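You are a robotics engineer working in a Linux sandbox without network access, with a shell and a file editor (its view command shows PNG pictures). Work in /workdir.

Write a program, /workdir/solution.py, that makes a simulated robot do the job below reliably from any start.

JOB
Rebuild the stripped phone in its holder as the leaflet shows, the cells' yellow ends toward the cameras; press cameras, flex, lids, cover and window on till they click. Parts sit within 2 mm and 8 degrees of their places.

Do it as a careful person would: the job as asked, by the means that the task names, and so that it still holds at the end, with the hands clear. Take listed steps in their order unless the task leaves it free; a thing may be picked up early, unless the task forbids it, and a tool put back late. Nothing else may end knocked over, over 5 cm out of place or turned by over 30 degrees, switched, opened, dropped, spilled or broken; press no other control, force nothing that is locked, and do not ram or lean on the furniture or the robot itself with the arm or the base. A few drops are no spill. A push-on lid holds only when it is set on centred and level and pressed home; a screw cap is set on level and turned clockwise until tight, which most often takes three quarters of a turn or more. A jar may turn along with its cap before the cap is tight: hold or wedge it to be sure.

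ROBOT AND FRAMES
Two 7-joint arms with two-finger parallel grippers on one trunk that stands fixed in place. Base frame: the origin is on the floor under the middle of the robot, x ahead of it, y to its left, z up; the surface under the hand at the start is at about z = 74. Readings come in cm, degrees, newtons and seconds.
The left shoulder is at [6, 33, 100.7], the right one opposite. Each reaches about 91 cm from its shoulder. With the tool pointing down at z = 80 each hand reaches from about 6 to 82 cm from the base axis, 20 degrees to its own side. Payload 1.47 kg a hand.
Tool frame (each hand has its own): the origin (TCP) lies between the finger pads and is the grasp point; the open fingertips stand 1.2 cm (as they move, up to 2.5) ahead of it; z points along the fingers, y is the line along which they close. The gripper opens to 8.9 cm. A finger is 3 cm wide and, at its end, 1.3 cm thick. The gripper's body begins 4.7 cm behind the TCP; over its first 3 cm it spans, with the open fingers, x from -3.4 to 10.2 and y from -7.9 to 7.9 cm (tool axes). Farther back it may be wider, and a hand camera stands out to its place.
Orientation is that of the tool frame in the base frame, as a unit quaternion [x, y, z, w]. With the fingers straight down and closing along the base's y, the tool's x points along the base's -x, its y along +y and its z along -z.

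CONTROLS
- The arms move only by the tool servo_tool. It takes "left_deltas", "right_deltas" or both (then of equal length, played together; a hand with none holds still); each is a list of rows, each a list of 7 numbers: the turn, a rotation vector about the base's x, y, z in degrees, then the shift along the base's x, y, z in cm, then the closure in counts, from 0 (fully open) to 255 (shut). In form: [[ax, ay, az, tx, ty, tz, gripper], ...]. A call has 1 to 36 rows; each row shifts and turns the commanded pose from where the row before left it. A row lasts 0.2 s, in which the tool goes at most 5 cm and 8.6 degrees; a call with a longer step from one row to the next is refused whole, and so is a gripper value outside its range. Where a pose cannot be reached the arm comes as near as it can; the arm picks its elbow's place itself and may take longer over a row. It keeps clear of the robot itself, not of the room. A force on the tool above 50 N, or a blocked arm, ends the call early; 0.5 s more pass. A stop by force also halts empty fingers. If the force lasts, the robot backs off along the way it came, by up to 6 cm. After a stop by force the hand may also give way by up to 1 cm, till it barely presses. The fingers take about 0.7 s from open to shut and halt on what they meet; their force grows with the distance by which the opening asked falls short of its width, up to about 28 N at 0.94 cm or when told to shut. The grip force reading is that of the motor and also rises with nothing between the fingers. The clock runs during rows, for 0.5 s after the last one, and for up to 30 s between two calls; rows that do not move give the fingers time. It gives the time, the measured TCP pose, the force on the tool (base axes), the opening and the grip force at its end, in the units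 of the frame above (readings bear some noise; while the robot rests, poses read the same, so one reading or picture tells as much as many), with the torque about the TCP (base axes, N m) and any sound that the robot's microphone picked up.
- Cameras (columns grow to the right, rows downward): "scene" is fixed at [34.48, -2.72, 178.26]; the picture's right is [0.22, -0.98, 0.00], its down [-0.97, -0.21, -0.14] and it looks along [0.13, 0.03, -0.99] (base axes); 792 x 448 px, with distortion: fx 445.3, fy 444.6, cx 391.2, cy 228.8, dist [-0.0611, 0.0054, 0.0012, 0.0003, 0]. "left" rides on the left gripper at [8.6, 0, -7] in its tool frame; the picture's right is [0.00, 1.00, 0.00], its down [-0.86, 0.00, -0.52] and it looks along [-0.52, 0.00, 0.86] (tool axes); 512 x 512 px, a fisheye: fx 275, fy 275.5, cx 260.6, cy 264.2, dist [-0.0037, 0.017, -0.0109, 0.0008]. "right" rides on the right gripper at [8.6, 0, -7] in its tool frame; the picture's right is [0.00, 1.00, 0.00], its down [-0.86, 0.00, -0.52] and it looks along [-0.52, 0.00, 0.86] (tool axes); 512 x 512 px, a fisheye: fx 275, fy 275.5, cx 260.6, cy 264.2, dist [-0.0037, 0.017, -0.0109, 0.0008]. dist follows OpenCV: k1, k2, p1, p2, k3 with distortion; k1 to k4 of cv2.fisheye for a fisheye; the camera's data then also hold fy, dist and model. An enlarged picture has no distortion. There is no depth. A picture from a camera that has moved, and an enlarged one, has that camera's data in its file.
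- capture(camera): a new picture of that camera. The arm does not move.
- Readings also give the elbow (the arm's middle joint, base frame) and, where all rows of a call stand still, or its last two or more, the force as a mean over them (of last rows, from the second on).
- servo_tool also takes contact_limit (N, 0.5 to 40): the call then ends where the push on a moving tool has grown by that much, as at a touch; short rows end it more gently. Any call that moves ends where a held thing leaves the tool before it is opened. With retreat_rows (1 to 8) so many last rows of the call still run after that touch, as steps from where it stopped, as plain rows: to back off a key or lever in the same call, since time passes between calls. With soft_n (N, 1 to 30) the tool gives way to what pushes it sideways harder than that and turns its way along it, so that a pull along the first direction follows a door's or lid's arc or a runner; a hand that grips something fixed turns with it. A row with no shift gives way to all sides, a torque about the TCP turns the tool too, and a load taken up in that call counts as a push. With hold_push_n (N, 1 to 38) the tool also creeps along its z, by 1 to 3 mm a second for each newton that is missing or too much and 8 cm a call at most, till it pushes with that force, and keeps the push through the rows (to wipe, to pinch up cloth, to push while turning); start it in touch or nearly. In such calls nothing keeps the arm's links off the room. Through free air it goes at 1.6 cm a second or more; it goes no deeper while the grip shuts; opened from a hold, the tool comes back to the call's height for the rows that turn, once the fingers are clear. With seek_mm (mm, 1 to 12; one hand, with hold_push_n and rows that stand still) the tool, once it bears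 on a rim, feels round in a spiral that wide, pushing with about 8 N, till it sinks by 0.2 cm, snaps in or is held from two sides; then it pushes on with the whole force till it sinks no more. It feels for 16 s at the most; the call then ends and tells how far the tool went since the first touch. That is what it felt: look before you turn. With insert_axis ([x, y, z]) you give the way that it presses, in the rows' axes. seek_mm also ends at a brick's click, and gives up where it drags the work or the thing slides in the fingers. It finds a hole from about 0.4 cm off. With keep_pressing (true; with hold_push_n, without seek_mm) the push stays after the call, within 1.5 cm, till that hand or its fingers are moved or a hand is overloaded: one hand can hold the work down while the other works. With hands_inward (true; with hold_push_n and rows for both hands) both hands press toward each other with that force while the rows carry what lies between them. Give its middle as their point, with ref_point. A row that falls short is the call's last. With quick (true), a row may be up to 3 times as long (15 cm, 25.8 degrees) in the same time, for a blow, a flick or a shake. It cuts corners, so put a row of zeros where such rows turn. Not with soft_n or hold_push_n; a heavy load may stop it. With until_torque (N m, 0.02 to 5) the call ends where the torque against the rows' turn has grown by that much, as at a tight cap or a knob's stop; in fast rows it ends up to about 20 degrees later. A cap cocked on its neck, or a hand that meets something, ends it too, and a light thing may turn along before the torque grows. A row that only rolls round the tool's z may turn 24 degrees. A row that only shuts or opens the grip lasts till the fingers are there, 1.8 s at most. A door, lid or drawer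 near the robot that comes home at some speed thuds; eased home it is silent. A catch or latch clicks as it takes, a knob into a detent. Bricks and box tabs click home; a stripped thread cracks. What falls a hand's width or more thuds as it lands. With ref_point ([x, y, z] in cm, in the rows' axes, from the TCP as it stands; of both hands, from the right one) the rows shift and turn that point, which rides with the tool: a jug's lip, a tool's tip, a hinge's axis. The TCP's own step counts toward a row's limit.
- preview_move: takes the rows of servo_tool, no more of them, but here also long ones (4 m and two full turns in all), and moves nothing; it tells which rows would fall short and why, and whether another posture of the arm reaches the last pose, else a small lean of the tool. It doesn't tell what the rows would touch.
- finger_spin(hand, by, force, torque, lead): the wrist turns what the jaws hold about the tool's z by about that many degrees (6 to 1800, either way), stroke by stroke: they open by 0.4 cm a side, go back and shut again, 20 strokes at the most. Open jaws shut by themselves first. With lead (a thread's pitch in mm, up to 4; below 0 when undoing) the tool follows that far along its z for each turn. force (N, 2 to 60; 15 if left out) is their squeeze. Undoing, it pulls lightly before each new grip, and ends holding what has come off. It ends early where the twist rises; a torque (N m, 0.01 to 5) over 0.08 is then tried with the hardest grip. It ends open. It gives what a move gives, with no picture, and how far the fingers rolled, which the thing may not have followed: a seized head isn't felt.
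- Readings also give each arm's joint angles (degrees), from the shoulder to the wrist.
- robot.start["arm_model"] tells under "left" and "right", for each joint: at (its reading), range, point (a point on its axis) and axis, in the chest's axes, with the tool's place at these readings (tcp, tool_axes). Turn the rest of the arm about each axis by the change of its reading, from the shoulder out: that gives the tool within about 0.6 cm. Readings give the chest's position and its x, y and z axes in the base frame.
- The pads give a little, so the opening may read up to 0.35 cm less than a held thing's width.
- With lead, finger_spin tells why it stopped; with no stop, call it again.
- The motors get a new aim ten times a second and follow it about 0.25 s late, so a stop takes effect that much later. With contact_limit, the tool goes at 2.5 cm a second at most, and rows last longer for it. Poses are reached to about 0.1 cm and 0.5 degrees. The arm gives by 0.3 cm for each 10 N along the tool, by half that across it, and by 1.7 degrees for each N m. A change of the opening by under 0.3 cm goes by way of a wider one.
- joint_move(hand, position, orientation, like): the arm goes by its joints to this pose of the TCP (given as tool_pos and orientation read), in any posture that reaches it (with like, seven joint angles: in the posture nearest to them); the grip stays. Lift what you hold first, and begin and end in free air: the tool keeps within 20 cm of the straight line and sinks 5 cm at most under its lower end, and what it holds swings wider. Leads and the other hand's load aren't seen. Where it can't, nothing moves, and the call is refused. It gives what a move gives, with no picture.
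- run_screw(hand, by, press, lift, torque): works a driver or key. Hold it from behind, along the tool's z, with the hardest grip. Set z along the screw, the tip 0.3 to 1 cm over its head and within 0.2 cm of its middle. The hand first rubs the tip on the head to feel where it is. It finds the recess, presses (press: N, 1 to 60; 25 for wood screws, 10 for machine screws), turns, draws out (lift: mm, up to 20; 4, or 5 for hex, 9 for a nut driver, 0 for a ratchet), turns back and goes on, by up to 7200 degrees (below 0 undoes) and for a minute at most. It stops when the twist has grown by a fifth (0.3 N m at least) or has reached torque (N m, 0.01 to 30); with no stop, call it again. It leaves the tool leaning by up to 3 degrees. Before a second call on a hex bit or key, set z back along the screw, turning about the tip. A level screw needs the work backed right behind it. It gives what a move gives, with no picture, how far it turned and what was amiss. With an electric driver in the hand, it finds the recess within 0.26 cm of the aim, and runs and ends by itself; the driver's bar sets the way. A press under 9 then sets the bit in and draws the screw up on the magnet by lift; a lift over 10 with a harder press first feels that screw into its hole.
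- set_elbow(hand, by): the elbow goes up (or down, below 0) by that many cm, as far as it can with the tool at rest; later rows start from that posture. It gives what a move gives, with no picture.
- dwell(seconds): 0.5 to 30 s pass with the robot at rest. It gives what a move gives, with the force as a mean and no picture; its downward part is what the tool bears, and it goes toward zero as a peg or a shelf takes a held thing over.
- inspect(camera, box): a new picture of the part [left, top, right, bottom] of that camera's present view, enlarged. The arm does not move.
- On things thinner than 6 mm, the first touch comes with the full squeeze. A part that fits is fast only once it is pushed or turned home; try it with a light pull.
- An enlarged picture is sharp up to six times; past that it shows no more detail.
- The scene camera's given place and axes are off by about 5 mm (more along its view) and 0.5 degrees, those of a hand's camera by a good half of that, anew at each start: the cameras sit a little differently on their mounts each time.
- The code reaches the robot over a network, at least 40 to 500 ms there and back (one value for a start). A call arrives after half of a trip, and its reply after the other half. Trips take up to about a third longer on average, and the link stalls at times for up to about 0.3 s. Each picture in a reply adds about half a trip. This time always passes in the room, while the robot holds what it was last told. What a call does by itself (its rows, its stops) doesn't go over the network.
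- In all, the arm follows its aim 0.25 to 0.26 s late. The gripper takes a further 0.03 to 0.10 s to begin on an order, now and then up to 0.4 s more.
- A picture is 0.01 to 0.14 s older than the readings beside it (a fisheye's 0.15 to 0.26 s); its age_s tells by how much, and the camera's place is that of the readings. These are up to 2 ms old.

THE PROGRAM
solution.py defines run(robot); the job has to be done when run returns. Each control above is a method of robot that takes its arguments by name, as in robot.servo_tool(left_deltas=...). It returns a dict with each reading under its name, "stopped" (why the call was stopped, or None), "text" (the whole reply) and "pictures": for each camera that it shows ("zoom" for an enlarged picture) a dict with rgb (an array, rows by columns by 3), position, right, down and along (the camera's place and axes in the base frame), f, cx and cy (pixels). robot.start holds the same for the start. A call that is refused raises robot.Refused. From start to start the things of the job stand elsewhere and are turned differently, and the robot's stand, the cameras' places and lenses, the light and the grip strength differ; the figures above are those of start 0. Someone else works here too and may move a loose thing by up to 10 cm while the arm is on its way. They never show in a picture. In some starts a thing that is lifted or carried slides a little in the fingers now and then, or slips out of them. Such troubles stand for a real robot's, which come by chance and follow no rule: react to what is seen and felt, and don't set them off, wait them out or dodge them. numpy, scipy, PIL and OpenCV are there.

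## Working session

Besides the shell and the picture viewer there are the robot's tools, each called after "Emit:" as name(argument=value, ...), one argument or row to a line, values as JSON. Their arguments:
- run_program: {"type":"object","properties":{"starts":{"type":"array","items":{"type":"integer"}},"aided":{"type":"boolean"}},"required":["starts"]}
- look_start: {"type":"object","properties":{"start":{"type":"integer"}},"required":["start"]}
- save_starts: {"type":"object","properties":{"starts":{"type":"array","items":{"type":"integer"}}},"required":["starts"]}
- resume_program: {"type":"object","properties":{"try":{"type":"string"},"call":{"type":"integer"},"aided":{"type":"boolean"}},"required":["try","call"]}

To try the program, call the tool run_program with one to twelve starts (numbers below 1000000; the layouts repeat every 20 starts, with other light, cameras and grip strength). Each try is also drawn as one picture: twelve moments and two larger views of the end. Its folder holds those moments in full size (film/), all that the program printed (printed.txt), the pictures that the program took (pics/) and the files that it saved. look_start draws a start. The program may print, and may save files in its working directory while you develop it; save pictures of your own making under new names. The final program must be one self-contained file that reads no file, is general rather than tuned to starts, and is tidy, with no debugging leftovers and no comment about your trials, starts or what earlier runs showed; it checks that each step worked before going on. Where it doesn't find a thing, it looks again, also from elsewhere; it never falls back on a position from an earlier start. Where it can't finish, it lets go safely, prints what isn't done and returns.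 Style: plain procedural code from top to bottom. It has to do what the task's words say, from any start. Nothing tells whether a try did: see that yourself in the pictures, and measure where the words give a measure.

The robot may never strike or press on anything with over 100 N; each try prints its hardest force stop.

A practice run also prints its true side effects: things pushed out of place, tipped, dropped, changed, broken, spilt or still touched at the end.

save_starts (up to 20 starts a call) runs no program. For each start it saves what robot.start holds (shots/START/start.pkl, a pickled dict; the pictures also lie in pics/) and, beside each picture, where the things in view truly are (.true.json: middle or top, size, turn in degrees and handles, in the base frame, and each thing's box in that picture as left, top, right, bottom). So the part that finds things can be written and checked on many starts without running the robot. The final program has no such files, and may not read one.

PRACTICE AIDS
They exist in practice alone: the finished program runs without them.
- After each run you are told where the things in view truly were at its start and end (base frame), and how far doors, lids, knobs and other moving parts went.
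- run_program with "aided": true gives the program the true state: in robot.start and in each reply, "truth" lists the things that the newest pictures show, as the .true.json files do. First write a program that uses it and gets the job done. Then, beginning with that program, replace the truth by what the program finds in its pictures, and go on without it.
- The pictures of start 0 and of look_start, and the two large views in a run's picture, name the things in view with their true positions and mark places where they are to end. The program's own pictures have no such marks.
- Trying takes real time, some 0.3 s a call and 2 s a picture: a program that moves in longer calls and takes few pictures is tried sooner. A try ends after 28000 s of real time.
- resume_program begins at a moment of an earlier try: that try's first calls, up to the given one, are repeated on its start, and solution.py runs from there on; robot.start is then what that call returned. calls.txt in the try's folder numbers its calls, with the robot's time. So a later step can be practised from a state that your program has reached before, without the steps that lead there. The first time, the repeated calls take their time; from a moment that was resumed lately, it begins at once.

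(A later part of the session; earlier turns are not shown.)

View /workdir/tmp/m.png

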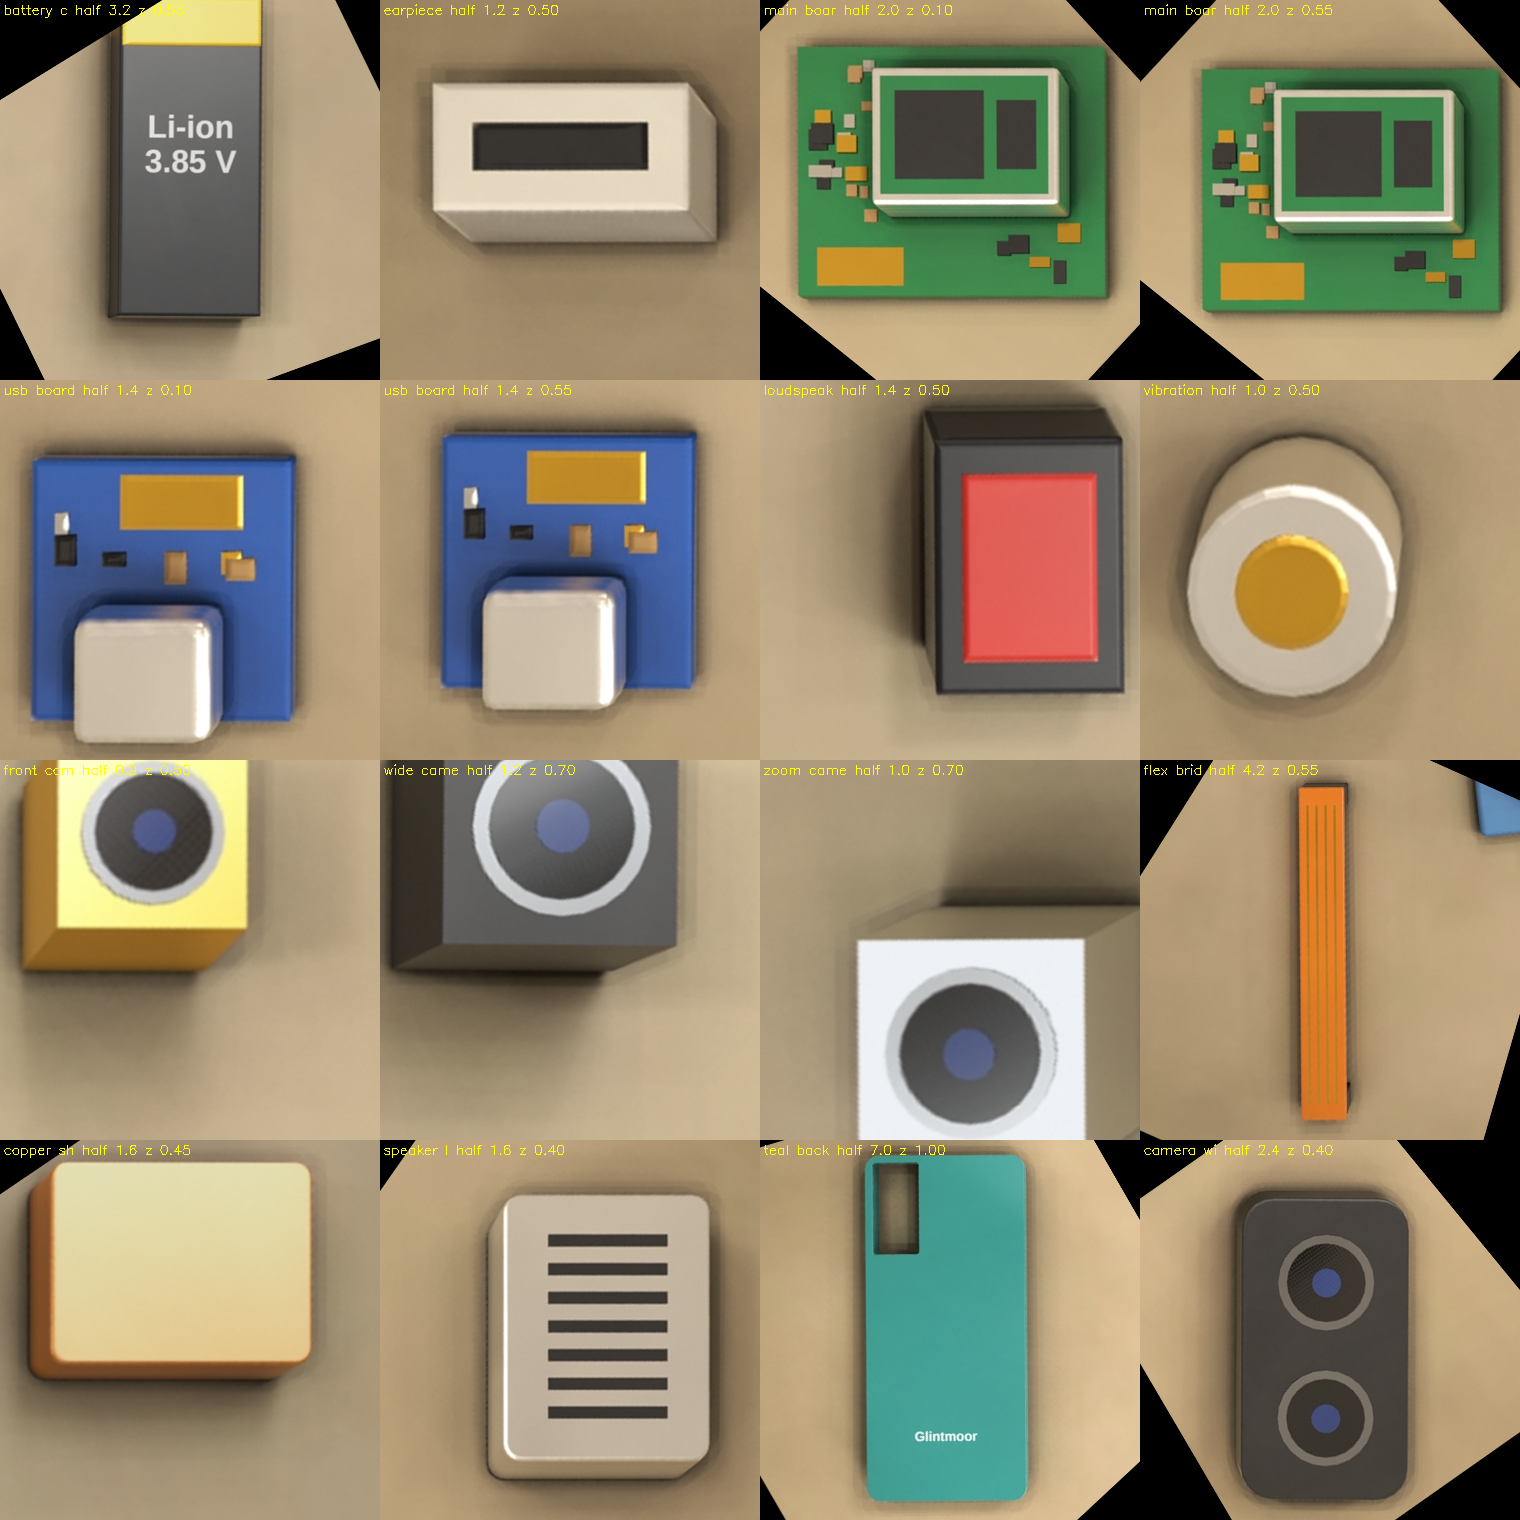

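```bash
cd /workdir; ls; cat lib0.py
```

```text
an4.py
an5.py
ba.py
ex1.py
ex2.py
ex3.py
ex4.py
ex5.py
ex6.py
lib0.py
mont.py
pics
rough.py
runs
shots
solution.py
src
start0
tmp
import numpy as np, cv2, json, pickle, time
from scipy.spatial.transform import Rotation as Rot

DOWN = np.array([[-1.,0,0],[0,1,0],[0,0,-1]])
def Rz(d): return Rot.from_euler('z',d,degrees=True).as_matrix()
def Ry(d): return Rot.from_euler('y',d,degrees=True).as_matrix()
def Rx(d): return Rot.from_euler('x',d,degrees=True).as_matrix()
class Arm:
    def __init__(s,robot,hand,r):
        s.robot=robot; s.hand=hand; s.r=r
        s.p=np.array(r[hand+'_tool_pos'],float); s.R=Rot.from_quat(r[hand+'_orientation']).as_matrix(); s.g=0
    def meas(s,r=None):
        r=r or s.r
        return np.array(r[s.hand+'_tool_pos'],float), Rot.from_quat(r[s.hand+'_orientation']).as_matrix()
    def rows(s,p,R,g,step=4.0,ang=8.0,extra=0):
        rv=Rot.from_matrix(R@s.R.T).as_rotvec(degrees=True); d=np.array(p,float)-s.p
        n=max(1,int(np.ceil(max(np.linalg.norm(d)/step,np.linalg.norm(rv)/ang))))
        return [list(rv/n)+list(d/n)+[g] for _ in range(n)]+[[0]*6+[g]]*extra
    def go(s,p=None,R=None,g=None,step=4.0,ang=8.0,extra=0,**kw):
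        p=s.p if p is None else np.array(p,float); R=s.R if R is None else R; g=s.g if g is None else g
        rows=s.rows(p,R,g,step,ang,extra)
        for i in range(0,len(rows),36):
            s.r=s.robot.servo_tool(**{s.hand+'_deltas':rows[i:i+36]},**kw)
            if s.r['stopped']: break
        s.g=g
        if s.r['stopped']:
            print('STOP',s.r['stopped']); s.p,s.R=s.meas()
        else: s.p,s.R=p.copy(),R.copy()
        return s.r
CAMP=np.array([8.6,0,-7.]); 
def project(pic,P):
    P=np.atleast_2d(P)-np.asarray(pic['position'])
    c=np.stack([P@pic['right'],P@pic['down'],P@pic['along']],-1)
    if pic.get('model')=='fisheye':
        r=np.hypot(c[:,0],c[:,1])+1e-12; th=np.arctan2(r,c[:,2]); k=pic['dist']
        td=th*(1+k[0]*th**2+k[1]*th**4+k[2]*th**6+k[3]*th**8)
        return np.stack([pic['cx']+pic['f']*td*c[:,0]/r,pic['cy']+pic['fy']*td*c[:,1]/r],-1)
    return np.stack([pic['cx']+pic['f']*c[:,0]/c[:,2],pic['cy']+pic['f']*c[:,1]/c[:,2]],-1)
def zoom_at(robot,hand,pic,P,half):
    u=project(pic,P)[0]
    box=[int(max(0,u[0]-half)),int(max(0,u[1]-half)),int(min(511,u[0]+half)),int(min(511,u[1]+half))]
    return robot.inspect(camera=hand,box=box)
def goyaw(A,p,yaw,g=None,extra=1):
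    y0=getattr(A,'yaw',0.); d=np.array(p,float)-A.p; g=A.g if g is None else g
    n=max(1,int(np.ceil(max(np.linalg.norm(d)/4.5,abs(yaw-y0)/8.4))))
    rows=[[0,0,(yaw-y0)/n]+list(d/n)+[g]]*n+[[0]*6+[g]]*extra
    for i in range(0,len(rows),36):
        A.r=A.robot.servo_tool(**{A.hand+'_deltas':rows[i:i+36]})
        if A.r['stopped'] or 'out of reach' in A.r['text']: print('TROUBLE',A.r['text'][-400:])
    A.p=np.array(p,float); A.R=Rz(yaw-y0)@A.R; A.yaw=yaw; A.g=g
def posture(hand,p,yaw):
    s=1 if hand=='right' else -1
    d=np.array(p[:2])-[6,-33*s]; az=np.degrees(np.arctan2(d[1],d[0]))
    r=np.hypot(*d)-7.6; z=p[2]+24.7-100.65; L1,L2=29.77,35.12; D=np.hypot(r,z)
    a=np.degrees(np.arccos(np.clip((L1*L1+D*D-L2*L2)/(2*L1*D),-1,1))); b=np.degrees(np.arccos(np.clip((L1*L1+L2*L2-D*D)/(2*L1*L2),-1,1)))
    j2=np.degrees(np.arctan2(r,z))-a-10.16; j4=180-b+22.91
    j7=(s*(az-yaw))%360-180
    return [s*az,j2,0,j4,0,180-j2-j4,j7]
def jm(A,p,yaw):
    R=Rz(yaw)@DOWN; q=posture(A.hand,p,yaw)
    A.r=A.robot.joint_move(hand=A.hand,position=[float(v) for v in p],orientation=Rot.from_matrix(R).as_quat().tolist(),like=[float(v) for v in q])
    A.p=np.array(p,float); A.R=R; A.yaw=yaw
    if A.r['stopped']: print('STOP',A.r['stopped']); A.p,A.R=A.meas()
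    return q
```

```bash
cd /workdir; cat ba.py; cat ex6.py; cat mont.py; cat shots/4/pics/*right*.true.json | head -c 5000
```

```text
import pickle,numpy as np,cv2,glob
from lib0 import *
from scipy.optimize import least_squares
np.set_printoptions(precision=3,suppress=True,linewidth=200)
log=[e for e in pickle.load(open('runs/009_start0/log.pkl','rb')) if e['tag']!='fish']
POCK=dict(wide=(5.2,1.8,1.56,1.56),zoom=(3.52,1.8,1.26,1.26),ear=(5.56,-.2,.86,1.66),front=(5.51,-2.02,.96,.96),main=(3.41,-.95,2.66,3.26),
 c1=(-.94,1.36,5.46,2.46),c2=(-.94,-1.36,5.46,2.46),motor=(-5.17,1.94,1.16,1.16),usb=(-5,.11,1.96,1.96),spk=(-5,-1.87,1.96,1.46))
names=list(POCK)
g0=np.array([v for n in names for v in POCK[n]]+[.12,.08,.18,.12, 6.85,.98,.27,0., 6.3,2.9, 7.3,1.6,0., 8.2,4.7,-1.2, 0.0])
NG=len(g0)
def geom(g,C):
    P=[];T=[];N=[];K=[]
    t,h1,h2,c,sx,sy,sr,sz,fx,fy,kx,ky,kz,px,py,pz,fz=g[40:]
    def add(p,tt,nn,k):
        P.append(p);T.append(np.broadcast_to(tt,p.shape));N.append(np.broadcast_to(nn,p.shape));K.append(np.full(len(p),k))
    Z=np.array([0,0,1.])
    for i,n in enumerate(names):
        cx,cy,lx,ly=g[4*i:4*i+4]; l0=POCK[n]
        for ax in (0,1):
            for s in (-1,1):
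                out=np.zeros(3); out[ax]=s; tt=np.zeros(3); tt[1-ax]=1
                L=l0[3-ax]; a=np.linspace(-L/2+.2,L/2-.2,int(L/.25)+2)
                base=np.array([cx,cy,0])+out*(lx,ly)[ax]/2
                d=(C-base)@out; h=C[2]
                # inner silhouette: vertex whose shadow on the floor lies farthest in
                vs=[(0,0),(0,h1),(c,h2)]
                sh=[o+(o-d)*z/(h-z) for o,z in vs]; o,z=vs[int(np.argmin(sh))]
                add(base+out*o+Z*z+a[:,None]*tt,tt,-out,0)
                if (n,ax,s) in (('zoom',0,-1),('motor',0,1),('motor',0,-1),('ear',1,-1),('front',1,1),('usb',0,-1),('spk',0,-1)) or (n,ax,s)==('c1',0,1) or (n,ax,s)==('main',1,1):
                    if n=='c1': a=a[a>0]
                    if n=='main': a=a[a<-.6]
                    vs=[(t,0),(t,h2)]
                    sh=[o+(o-d)*z/(h-z) for o,z in vs]; o,z=vs[int(np.argmax(sh))]
                    if n not in('usb','spk','ear','front'): add(base+out*o+Z*z+a[:,None]*tt,tt,out,1)
    a=np.arange(12)*np.pi/6
    rad=np.stack([np.cos(a),np.sin(a),0*a],-1); tan=np.stack([-np.sin(a),np.cos(a),0*a],-1)
    for s in (-1,1):
        for u in (-1,1): add(np.array([s*sx,u*sy,sz])+rad*sr,tan,-rad,2)
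        # clamp outer edge and sides, far from the camera
        a=np.linspace(-1.3,1.3,10)[:,None]
        if s*C[0]<7.2: add(np.array([s*kx,0,kz])+a*[0,1,0],[0,1.,0],[s,0,0.],3)
        for u in (-1,1):
            if u*C[1]<1.5: add(np.array([s*6.85,u*ky,kz])+np.linspace(-.3,.3,4)[:,None]*[1,0,0],[1.,0,0],[0,u,0.],3)
        if s*C[0]>0: add(np.array([s*fx,0,fz])+a*[0,1,0],[0,1.,0],[-s,0,0.],4)
        if s*C[1]<4.5: add(np.array([0,s*py,pz])+np.r_[-7:-2:.5,2:7:.5][:,None]*[1,0,0],[1.,0,0],[0,-s,0.],5)
        if s*C[0]<8: add(np.array([s*px,0,pz])+np.r_[-4.2:-2.5:.3,2.5:4.3:.3][:,None]*[0,1,0],[0,1.,0],[-s,0,0.],5)
        if s*C[1]<2.7: add(np.array([0,s*fy,fz])+np.r_[2:2.6:.1,-4.4:-3.9:.1][:,None]*[1,0,0],[1.,0,0],[0,-s,0.],6) if s>0 else None
    return [np.concatenate(x) for x in (P,T,N,K)]
def cam(i,x):
    p=log[i]['pic']; R=np.stack([p['right'],p['down'],p['along']],1)
    e=x[NG+4:NG+10]; nz=x[NG+10+6*i:NG+16+6*i]
    pos=p['position']+R@e[:3]+nz[:3]; R=Rot.from_rotvec(np.radians(nz[3:])).as_matrix()@R@Rot.from_rotvec(np.radians(e[3:])).as_matrix()
    H=Rz(x[NG+3]); pos=H.T@(pos-x[NG:NG+3]); R=H.T@R
    return dict(p,position=pos,right=R[:,0],down=R[:,1],along=R[:,2])
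x=np.r_[g0,53.55,0.2,76.6,0,np.zeros(6+6*len(log))]
def measure(i,x,reach):
    c=cam(i,x); P,T,N,K=geom(x[:NG],c['position'])
    u=project(c,P); t=project(c,P+T*.01)-u; t/=np.linalg.norm(t,axis=1)[:,None]; n=np.stack([-t[:,1],t[:,0]],1)
    n*=np.sign(((project(c,P+N*.01)-u)*n).sum(1))[:,None]
    sc=c['f']/((P-c['position'])@c['along'])
    R=max(3,reach*np.median(sc)); s=np.arange(-R,R+.01,.5)
    rgb=c['rgb'].astype('f4'); prof=0
    for k in(-2,0,2):
        q=(u[:,None]+s[None,:,None]*n[:,None]+k*t[:,None]).astype('f4')
        v=cv2.remap(rgb,q[...,0],q[...,1],cv2.INTER_LINEAR)
        prof=prof+np.where((K==5)[:,None],(v[...,2]-v[...,0])*3,v.sum(-1))/9
    d=prof[:,2:]-prof[:,:-2]; s=s[1:-1]
    j=np.clip((d*np.exp(-.5*(s/R)**2)).argmax(1),1,len(s)-2); a=np.arange(len(j))
    y0,y1,y2=d[a,j-1],d[a,j],d[a,j+1]
    off=s[j]+.5*np.clip((y0-y2)/(2*(y0-2*y1+y2)-1e-9),-1,1)
    ok=(u>5).all(1)&(u<507).all(1)&(y1>3)
    return c['position'],ok,u+n*off[:,None],n,K
def resid(x,M,free_prior):
    out=[]
    for i,(C,ok,m,n,K) in enumerate(M):
        out.append(ri(x,i,M[i]))
    return np.concatenate(out+[prior(x,free_prior)])
def ri(x,i,m):
    C,ok,mm,n,K=m
    P=geom(x[:NG],C)[0]
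    return ((project(cam(i,x),P[ok])-mm[ok])*n[ok]).sum(1)
def prior(x,w):
    nz=x[NG+10:].reshape(-1,6)
    gp=(x[:NG]-g0)*w
    return np.r_[gp,(nz[:,:3]/.07).ravel(),(nz[:,3:]/.05).ravel(),x[NG+4:NG+7]/.3,x[NG+7:NG+10]/.3,(x[22]-5.46-(x[35]-1.96)*0)*0]
def step(x,M,w,sig):
    rows=[];J=[]
    for i,m in enumerate(M):
        r=ri(x,i,m); j=np.zeros((len(r),len(x)))
        for k in list(range(NG if w<100 else 0))+list(range(NG,NG+10))+list(range(NG+10+6*i,NG+16+6*i)):
            y=x.copy(); y[k]+=1e-4; r2=ri(y,i,m)
            if len(r2)==len(r): j[:,k]=(r2-r)/1e-4
        ww=1/np.sqrt(1+(r/sig)**2)/max(sig,1.)
        rows.append(r*ww); J.append(j*ww[:,None])
    r=prior(x,w); j=np.zeros((len(r),len(x)))
    for k in range(len(x)):
        y=x.copy(); y[k]+=1e-4; j[:,k]=(prior(y,w)-r)/1e-4
    rows.append(r);J.append(j); r=np.concatenate(rows);J=np.vstack(J)
    return x-np.linalg.solve(J.T@J+1e-6*np.eye(len(x)),J.T@r)
if __name__=='__main__':
    for reach,w,sig in ((.5,1000,10),(.4,1000,8),(.3,1000,5),(.2,1000,3),(.15,10,2),(.1,3,1),(.06,3,.7),(.05,3,.5),(.05,3,.5)):
        M=[measure(i,x,reach) for i in range(len(log))]
        for it in range(2): x=step(x,M,w,sig)
        print(reach,[round(float(np.median(abs(ri(x,i,m)))),2) for i,m in enumerate(M)])
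    for i,n in enumerate(names): print(n,x[4*i:4*i+4])
    print(dict(zip('t,h1,h2,c,sx,sy,sr,sz,fx,fy,kx,ky,kz,px,py,pz,fz'.split(','),np.round(x[40:NG],3).tolist())))
    print('holder',x[NG:NG+4],'mount',x[NG+4:NG+10]); nz=x[NG+10:].reshape(-1,6); print('noise sd',nz.std(0))
    np.save('tmp/ba.npy',x)
    ims=[]
    for i in (0,3,7,16):
        im=log[i]['pic']['rgb'][...,::-1].copy(); c=cam(i,x)
        for u in project(c,geom(x[:NG],c['position'])[0]): cv2.circle(im,(int(u[0]*16),int(u[1]*16)),16,(0,0,255),-1,cv2.LINE_AA,4)
        ims.append(im)
    cv2.imwrite('tmp/m.png',np.vstack([np.hstack(ims[:2]),np.hstack(ims[2:])]))
def run(robot):
    np.set_printoptions(precision=2,suppress=True,linewidth=200)
    r=robot.start
    log=[]
    T=[t for t in robot.start['truth'] if t['name'] not in('end guide','parts rest','thumb nut')]
    arms=dict(right=Arm(robot,'right',r),left=Arm(robot,'left',r))
    jm(arms['left'],[40,40,105],90)
    print(arms['left'].r['text'])
    def shot(hand,tag,box):
        A=arms[hand]
        pic=robot.inspect(camera=hand,box=[int(b) for b in box])['pictures']['zoom']
        log.append(dict(tag=tag,hand=hand,cmd=A.p.copy(),R=A.R.copy(),r={k:v for k,v in A.r.items() if k not in('pictures','truth')},pic=pic))
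    def go(A,p,yaw):
        t=A.r['t']
        try: q=jm(A,p,yaw)
        except robot.Refused as e: print('REFUSED',p,yaw,e); return False
        pm,R=A.meas()
        print(A.p,yaw,'dt %.1f'%(A.r['t']-t),pm-A.p,Rot.from_matrix(R@A.R.T).as_rotvec(degrees=True),np.array(A.r[A.hand+'_joint angles'])-q, 'LEANT' if 'leant' in A.r['text'] else '')
        return True
    for hand,sg in (('right',-1),):
        A=arms[hand]
        for k in range(4):
            yaw=sg*(30+k*85)
            f=Rz(yaw)@[1,0,0]
            go(A,np.array([38.5,-5,84])+f*5,yaw); shot(hand,'holder',[130,40,390,300])
            if k in (0,2):
                go(A,[40,-5+sg*18,90],yaw); shot(hand,'fingerL',[100,290,190,380]); shot(hand,'fingerR',[335,290,425,380])
            for t in T:
                c=np.array(t['centre'])
                if (c[1]>-5)!=(hand=='left'): continue
                big=max(t['size'])
                h=0 if big<5 else (2 if big<8 else 7)
                if not go(A,np.r_[c[:2],80+h]+f*(1.0 if big<8 else 3),yaw): continue
                cp=A.p-f*8.6+[0,0,7]; al=f*.5175-np.array([0,0,.8557])
                pic=dict(position=cp,along=al,right=Rz(yaw)@[0,1,0],down=f*.8557+[0,0,.5175],f=275,cx=260.6,cy=264.2)
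                u=project(pic,c)[0]; half=max(39,big*.58/np.linalg.norm(c-cp)*275)
                shot(hand,t,[u[0]-half,u[1]-half,u[0]+half,u[1]+half])
    pickle.dump(log,open('log.pkl','wb'))
import sys,cv2,numpy as np
# usage: mont.py out cols [r] files...
out=sys.argv[1]; cols=int(sys.argv[2]); fs=sys.argv[3:]
rot=False
if fs[0]=='r': rot=True; fs=fs[1:]
ims=[]
for f in fs:
    im=cv2.imread(f)
    if rot: im=im[::-1,::-1].copy()
    cv2.putText(im,f.split('/')[-1][:-4],(3,14),0,0.45,(0,255,255),1)
    ims.append(im)
h=max(i.shape[0] for i in ims); w=max(i.shape[1] for i in ims)
ims=[cv2.copyMakeBorder(i,0,h-i.shape[0],0,w-i.shape[1],0) for i in ims]
while len(ims)%cols: ims.append(np.zeros_like(ims[0]))
cv2.imwrite(out,np.vstack([np.hstack(ims[i:i+cols]) for i in range(0,len(ims),cols)]))
{"time_s": 0.0, "things": [{"name": "battery cell", "centre": [38.7, 11.7, 74.3], "size": [2.4, 5.4, 0.6], "yaw": -6.0, "tilt": 0, "foot_top_z": [74.0, 74.5], "box": [450, 168, 484, 193]}, {"name": "battery cell", "centre": [46.5, 11.7, 74.3], "size": [2.4, 5.4, 0.6], "yaw": 147.0, "tilt": 0, "foot_top_z": [74.0, 74.5], "box": [443, 210, 469, 241]}, {"name": "earpiece", "centre": [39.6, -13.7, 74.3], "size": [1.6, 0.8, 0.5], "yaw": -166.0, "tilt": 0, "foot_top_z": [74.0, 74.5], "box": [306, 163, 315, 177]}, {"name": "main board", "centre": [46.5, -17.7, 74.3], "size": [3.2, 2.6, 0.6], "yaw": -167.0, "tilt": 0, "foot_top_z": [74.0, 74.5], "box": [267, 204, 290, 231]}, {"name": "usb board", "centre": [25.1, -13.9, 74.3], "size": [1.9, 1.9, 0.6], "yaw": 101.0, "tilt": 0, "foot_top_z": [74.0, 74.5], "box": [303, 49, 322, 67]}, {"name": "loudspeaker", "centre": [24.7, -2.4, 74.3], "size": [1.4, 1.9, 0.5], "yaw": 93.0, "tilt": 0, "foot_top_z": [74.0, 74.5], "box": [390, 58, 410, 77]},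 {"name": "vibration motor", "centre": [32.6, -20.4, 74.3], "size": [1.1, 1.1, 0.5], "yaw": 69.0, "tilt": 0, "foot_top_z": [74.0, 74.5], "box": [254, 109, 263, 118]}, {"name": "front camera", "centre": [33.9, 6.5, 74.3], "size": [0.9, 0.9, 0.5], "yaw": -25.0, "tilt": 0, "foot_top_z": [74.0, 74.5], "box": [443, 139, 453, 150]}, {"name": "wide camera", "centre": [25.3, 7.4, 74.4], "size": [1.5, 1.5, 0.7], "yaw": -4.0, "tilt": 0, "foot_top_z": [74.0, 74.7], "box": [450, 80, 469, 98]}, {"name": "zoom camera", "centre": [54.1, 17.7, 74.4], "size": [1.2, 1.2, 0.7], "yaw": 175.0, "tilt": 0, "foot_top_z": [74.0, 74.7], "box": [464, 262, 472, 271]}, {"name": "flex bridge", "centre": [58.1, -16.7, 74.3], "size": [1.0, 7.4, 0.6], "yaw": 84.0, "tilt": 0, "foot_top_z": [74.0, 74.5], "box": [276, 267, 289, 308]}, {"name": "copper shield lid", "centre": [35.2, 17.3, 74.2], "size": [2.2, 1.7, 0.5], "yaw": -10.0, "tilt": 0, "foot_top_z": [74.0, 74.4], "box": [486, 155, 502, 174]}, {"name": "speaker lid", "centre": [51.9, -20.9, 74.2], "size": [1.7, 2.2, 0.4], "yaw": -81.0, "tilt": 0, "foot_top_z": [74.0, 74.4], "box": [248, 245, 262, 262]}, {"name": "teal back cover", "centre": [32.2, -32.3, 74.5], "size": [5.9, 12.8, 1.0], "yaw": 120.0, "tilt": 0, "foot_top_z": [74.0, 75.0], "box": [106, 58, 215, 175]}, {"name": "camera window", "centre": [34.4, -16.0, 74.2], "size": [2.1, 3.8, 0.4], "yaw": 25.0, "tilt": 0, "foot_top_z": [74.0, 74.4], "box": [278, 115, 312, 141]}, {"name": "parts rest", "centre": [53.5, -5.0, 74.5], "size": [16.0, 5.0, 1.1], "yaw": -90.0, "tilt": 0, "foot_top_z": [74.0, 75.1], "box": [308, 248, 408, 277]}]}
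```

View /workdir/start0/pics/000_scene.png

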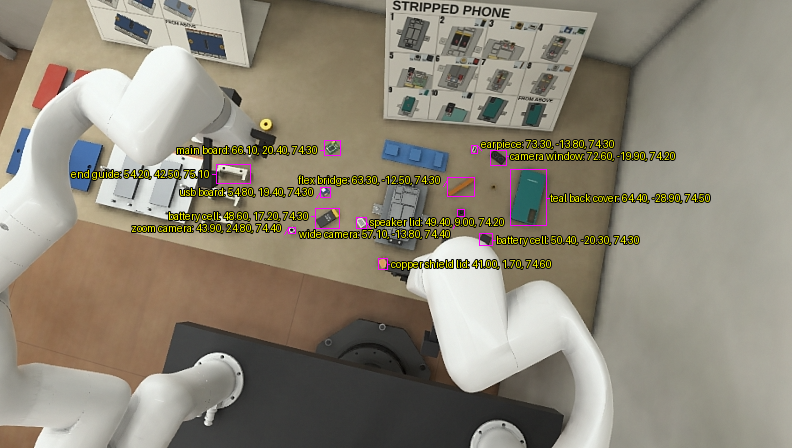

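```bash
cd /workdir; cat > tmp/v.py <<'E'
import pickle,cv2,numpy as np
L=pickle.load(open('tmp/parts4.pkl','rb'))
print(len(L))
from collections import defaultdict
D=defaultdict(list)
for e in L:
    n=e['tag'] if isinstance(e['tag'],str) else e['tag']['name']
    D[n].append(e)
for n in D: print(n,len(D[n]),[e['hand'][0] for e in D[n]],[round(e['pic']['f']) for e in D[n]])
ims=[]
for n in D:
    e=D[n][0]
    im=cv2.resize(e['pic']['rgb'][::-1,::-1,::-1],(340,340),interpolation=cv2.INTER_AREA); cv2.putText(im,n,(3,14),0,.5,(0,255,255),1); ims.append(im)
while len(ims)%5: ims.append(ims[0]*0)
cv2.imwrite('tmp/m.png',np.vstack([np.hstack(ims[i:i+5]) for i in range(0,len(ims),5)]))
print(L[0]['pic'].keys()); print(L[0]['r'])
E
python tmp/v.py; ls runs; ls runs/006_start0/pics | head -50
```

```text
76
holder 8 ['l', 'l', 'l', 'l', 'r', 'r', 'r', 'r'] [374, 374, 374, 374, 374, 374, 374, 374]
fingerL 4 ['l', 'l', 'r', 'r'] [1147, 1147, 1147, 1147]
fingerR 4 ['l', 'l', 'r', 'r'] [1129, 1129, 1129, 1129]
battery cell 8 ['l', 'l', 'l', 'l', 'l', 'l', 'l', 'l'] [1307, 1307, 1307, 1307, 1307, 1307, 1307, 1307]
loudspeaker 4 ['l', 'l', 'l', 'l'] [1779, 1779, 1779, 1779]
front camera 4 ['l', 'l', 'l', 'l'] [1779, 1779, 1779, 1779]
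wide camera 4 ['l', 'l', 'l', 'l'] [1779, 1779, 1779, 1779]
zoom camera 4 ['l', 'l', 'l', 'l'] [1779, 1779, 1779, 1779]
copper shield lid 4 ['l', 'l', 'l', 'l'] [1779, 1779, 1779, 1779]
earpiece 4 ['r', 'r', 'r', 'r'] [1779, 1779, 1779, 1779]
main board 4 ['r', 'r', 'r', 'r'] [1779, 1779, 1779, 1779]
usb board 4 ['r', 'r', 'r', 'r'] [1779, 1779, 1779, 1779]
vibration motor 4 ['r', 'r', 'r', 'r'] [1779, 1779, 1779, 1779]
flex bridge 4 ['r', 'r', 'r', 'r'] [934, 934, 934, 934]
speaker lid 4 ['r', 'r', 'r', 'r'] [1779, 1779, 1779, 1779]
teal back cover 4 ['r', 'r', 'r', 'r'] [568, 568, 568, 568]
camera window 4 ['r', 'r', 'r', 'r'] [1690, 1690, 1690, 1690]
dict_keys(['position', 'right', 'down', 'along', 'f', 'cx', 'cy', 'age_s', 'rgb'])
{'stopped': None, 'text': "t: 99.8\nleft_tool_pos: [43.11, -3.34, 83.86]\nleft_orientation: [-0.173, 0.985, 0.001, 0.002]\nleft_wrist_force: [-0.1, 0.1, 0.0]\nleft_torque: [0.03, 0.03, 0.01]\nleft_width: 8.9\nleft_finger_force: 0.1\nleft_joint angles: [45.7, 18.7, -1.2, 115.2, 0.2, 46.1, -115.6]\nleft_elbow: [16.12, 22.76, 126.67]\nright_tool_pos: [49.75, -32.65, 92.33]\nright_orientation: [0.916, 0.402, 0.017, -0.009]\nright_wrist_force: [-0.3, 0.5, -0.7]\nright_torque: [0.02, -0.03, 0.01]\nright_width: 8.88\nright_finger_force: 0.1\nright_joint angles: [80.2, -20.0, -76.0, 128.9, -21.5, 56.4, -30.5]\nright_elbow: [9.44, -42.63, 128.68]\nleft joints allow a turn about the tool's z of: [60.0, -330.0]\nthe right forearm leant on something, up to 16 N\nchest position: [0.05, 0.02, 100.58]\nchest axes: [[1.0, 0.0, 0.0], [0.0, 1.0, -0.0004], [0.0, 0.0004, 1.0]]\nhardest press of base, trunk or arm so far: 39 N\nstops so far: 6, the hardest at 52 N", 't': 99.8, 'left_tool_pos': [43.11, -3.34, 83.86], 'left_orientation': [-0.173, 0.985, 0.001, 0.002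], 'left_wrist_force': [-0.1, 0.1, 0.0], 'left_torque': [0.03, 0.03, 0.01], 'left_width': 8.9, 'left_finger_force': 0.1, 'left_joint angles': [45.7, 18.7, -1.2, 115.2, 0.2, 46.1, -115.6], 'left_elbow': [16.12, 22.76, 126.67], 'right_tool_pos': [49.75, -32.65, 92.33], 'right_orientation': [0.916, 0.402, 0.017, -0.009], 'right_wrist_force': [-0.3, 0.5, -0.7], 'right_torque': [0.02, -0.03, 0.01], 'right_width': 8.88, 'right_finger_force': 0.1, 'right_joint angles': [80.2, -20.0, -76.0, 128.9, -21.5, 56.4, -30.5], 'right_elbow': [9.44, -42.63, 128.68], "left joints allow a turn about the tool's z of": [60.0, -330.0], 'the right forearm leant on something, up to 16 N': '', 'chest position': [0.05, 0.02, 100.58], 'chest axes': [[1.0, 0.0, 0.0], [0.0, 1.0, -0.0004], [0.0, 0.0004, 1.0]], 'hardest press of base, trunk or arm so far': '39 N', 'stops so far': '6, the hardest at 52 N'}
002_start6
003_start0
004_start0
005_start0
006_start0
007_start0
008_start0
009_start0
010_start4
011_start4
000_left.json
000_left.png
000_right.json
000_right.png
000_scene.json
000_scene.png
002_right.json
002_right.png
003_zoom.json
003_zoom.png
006_right.json
006_right.png
007_zoom.json
007_zoom.png
009_right.json
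009_right.png
010_zoom.json
010_zoom.png
013_right.json
013_right.png
014_zoom.json
014_zoom.png
016_right.json
016_right.png
017_zoom.json
017_zoom.png
019_right.json
019_right.png
020_zoom.json
020_zoom.png
023_right.json
023_right.png
024_zoom.json
024_zoom.png
026_right.json
026_right.png
027_zoom.json
027_zoom.png
030_right.json
030_right.png
031_zoom.json
031_zoom.png
033_right.json
033_right.png
034_zoom.json
034_zoom.png
037_right.json
037_right.png
039_right.json
039_right.png
```

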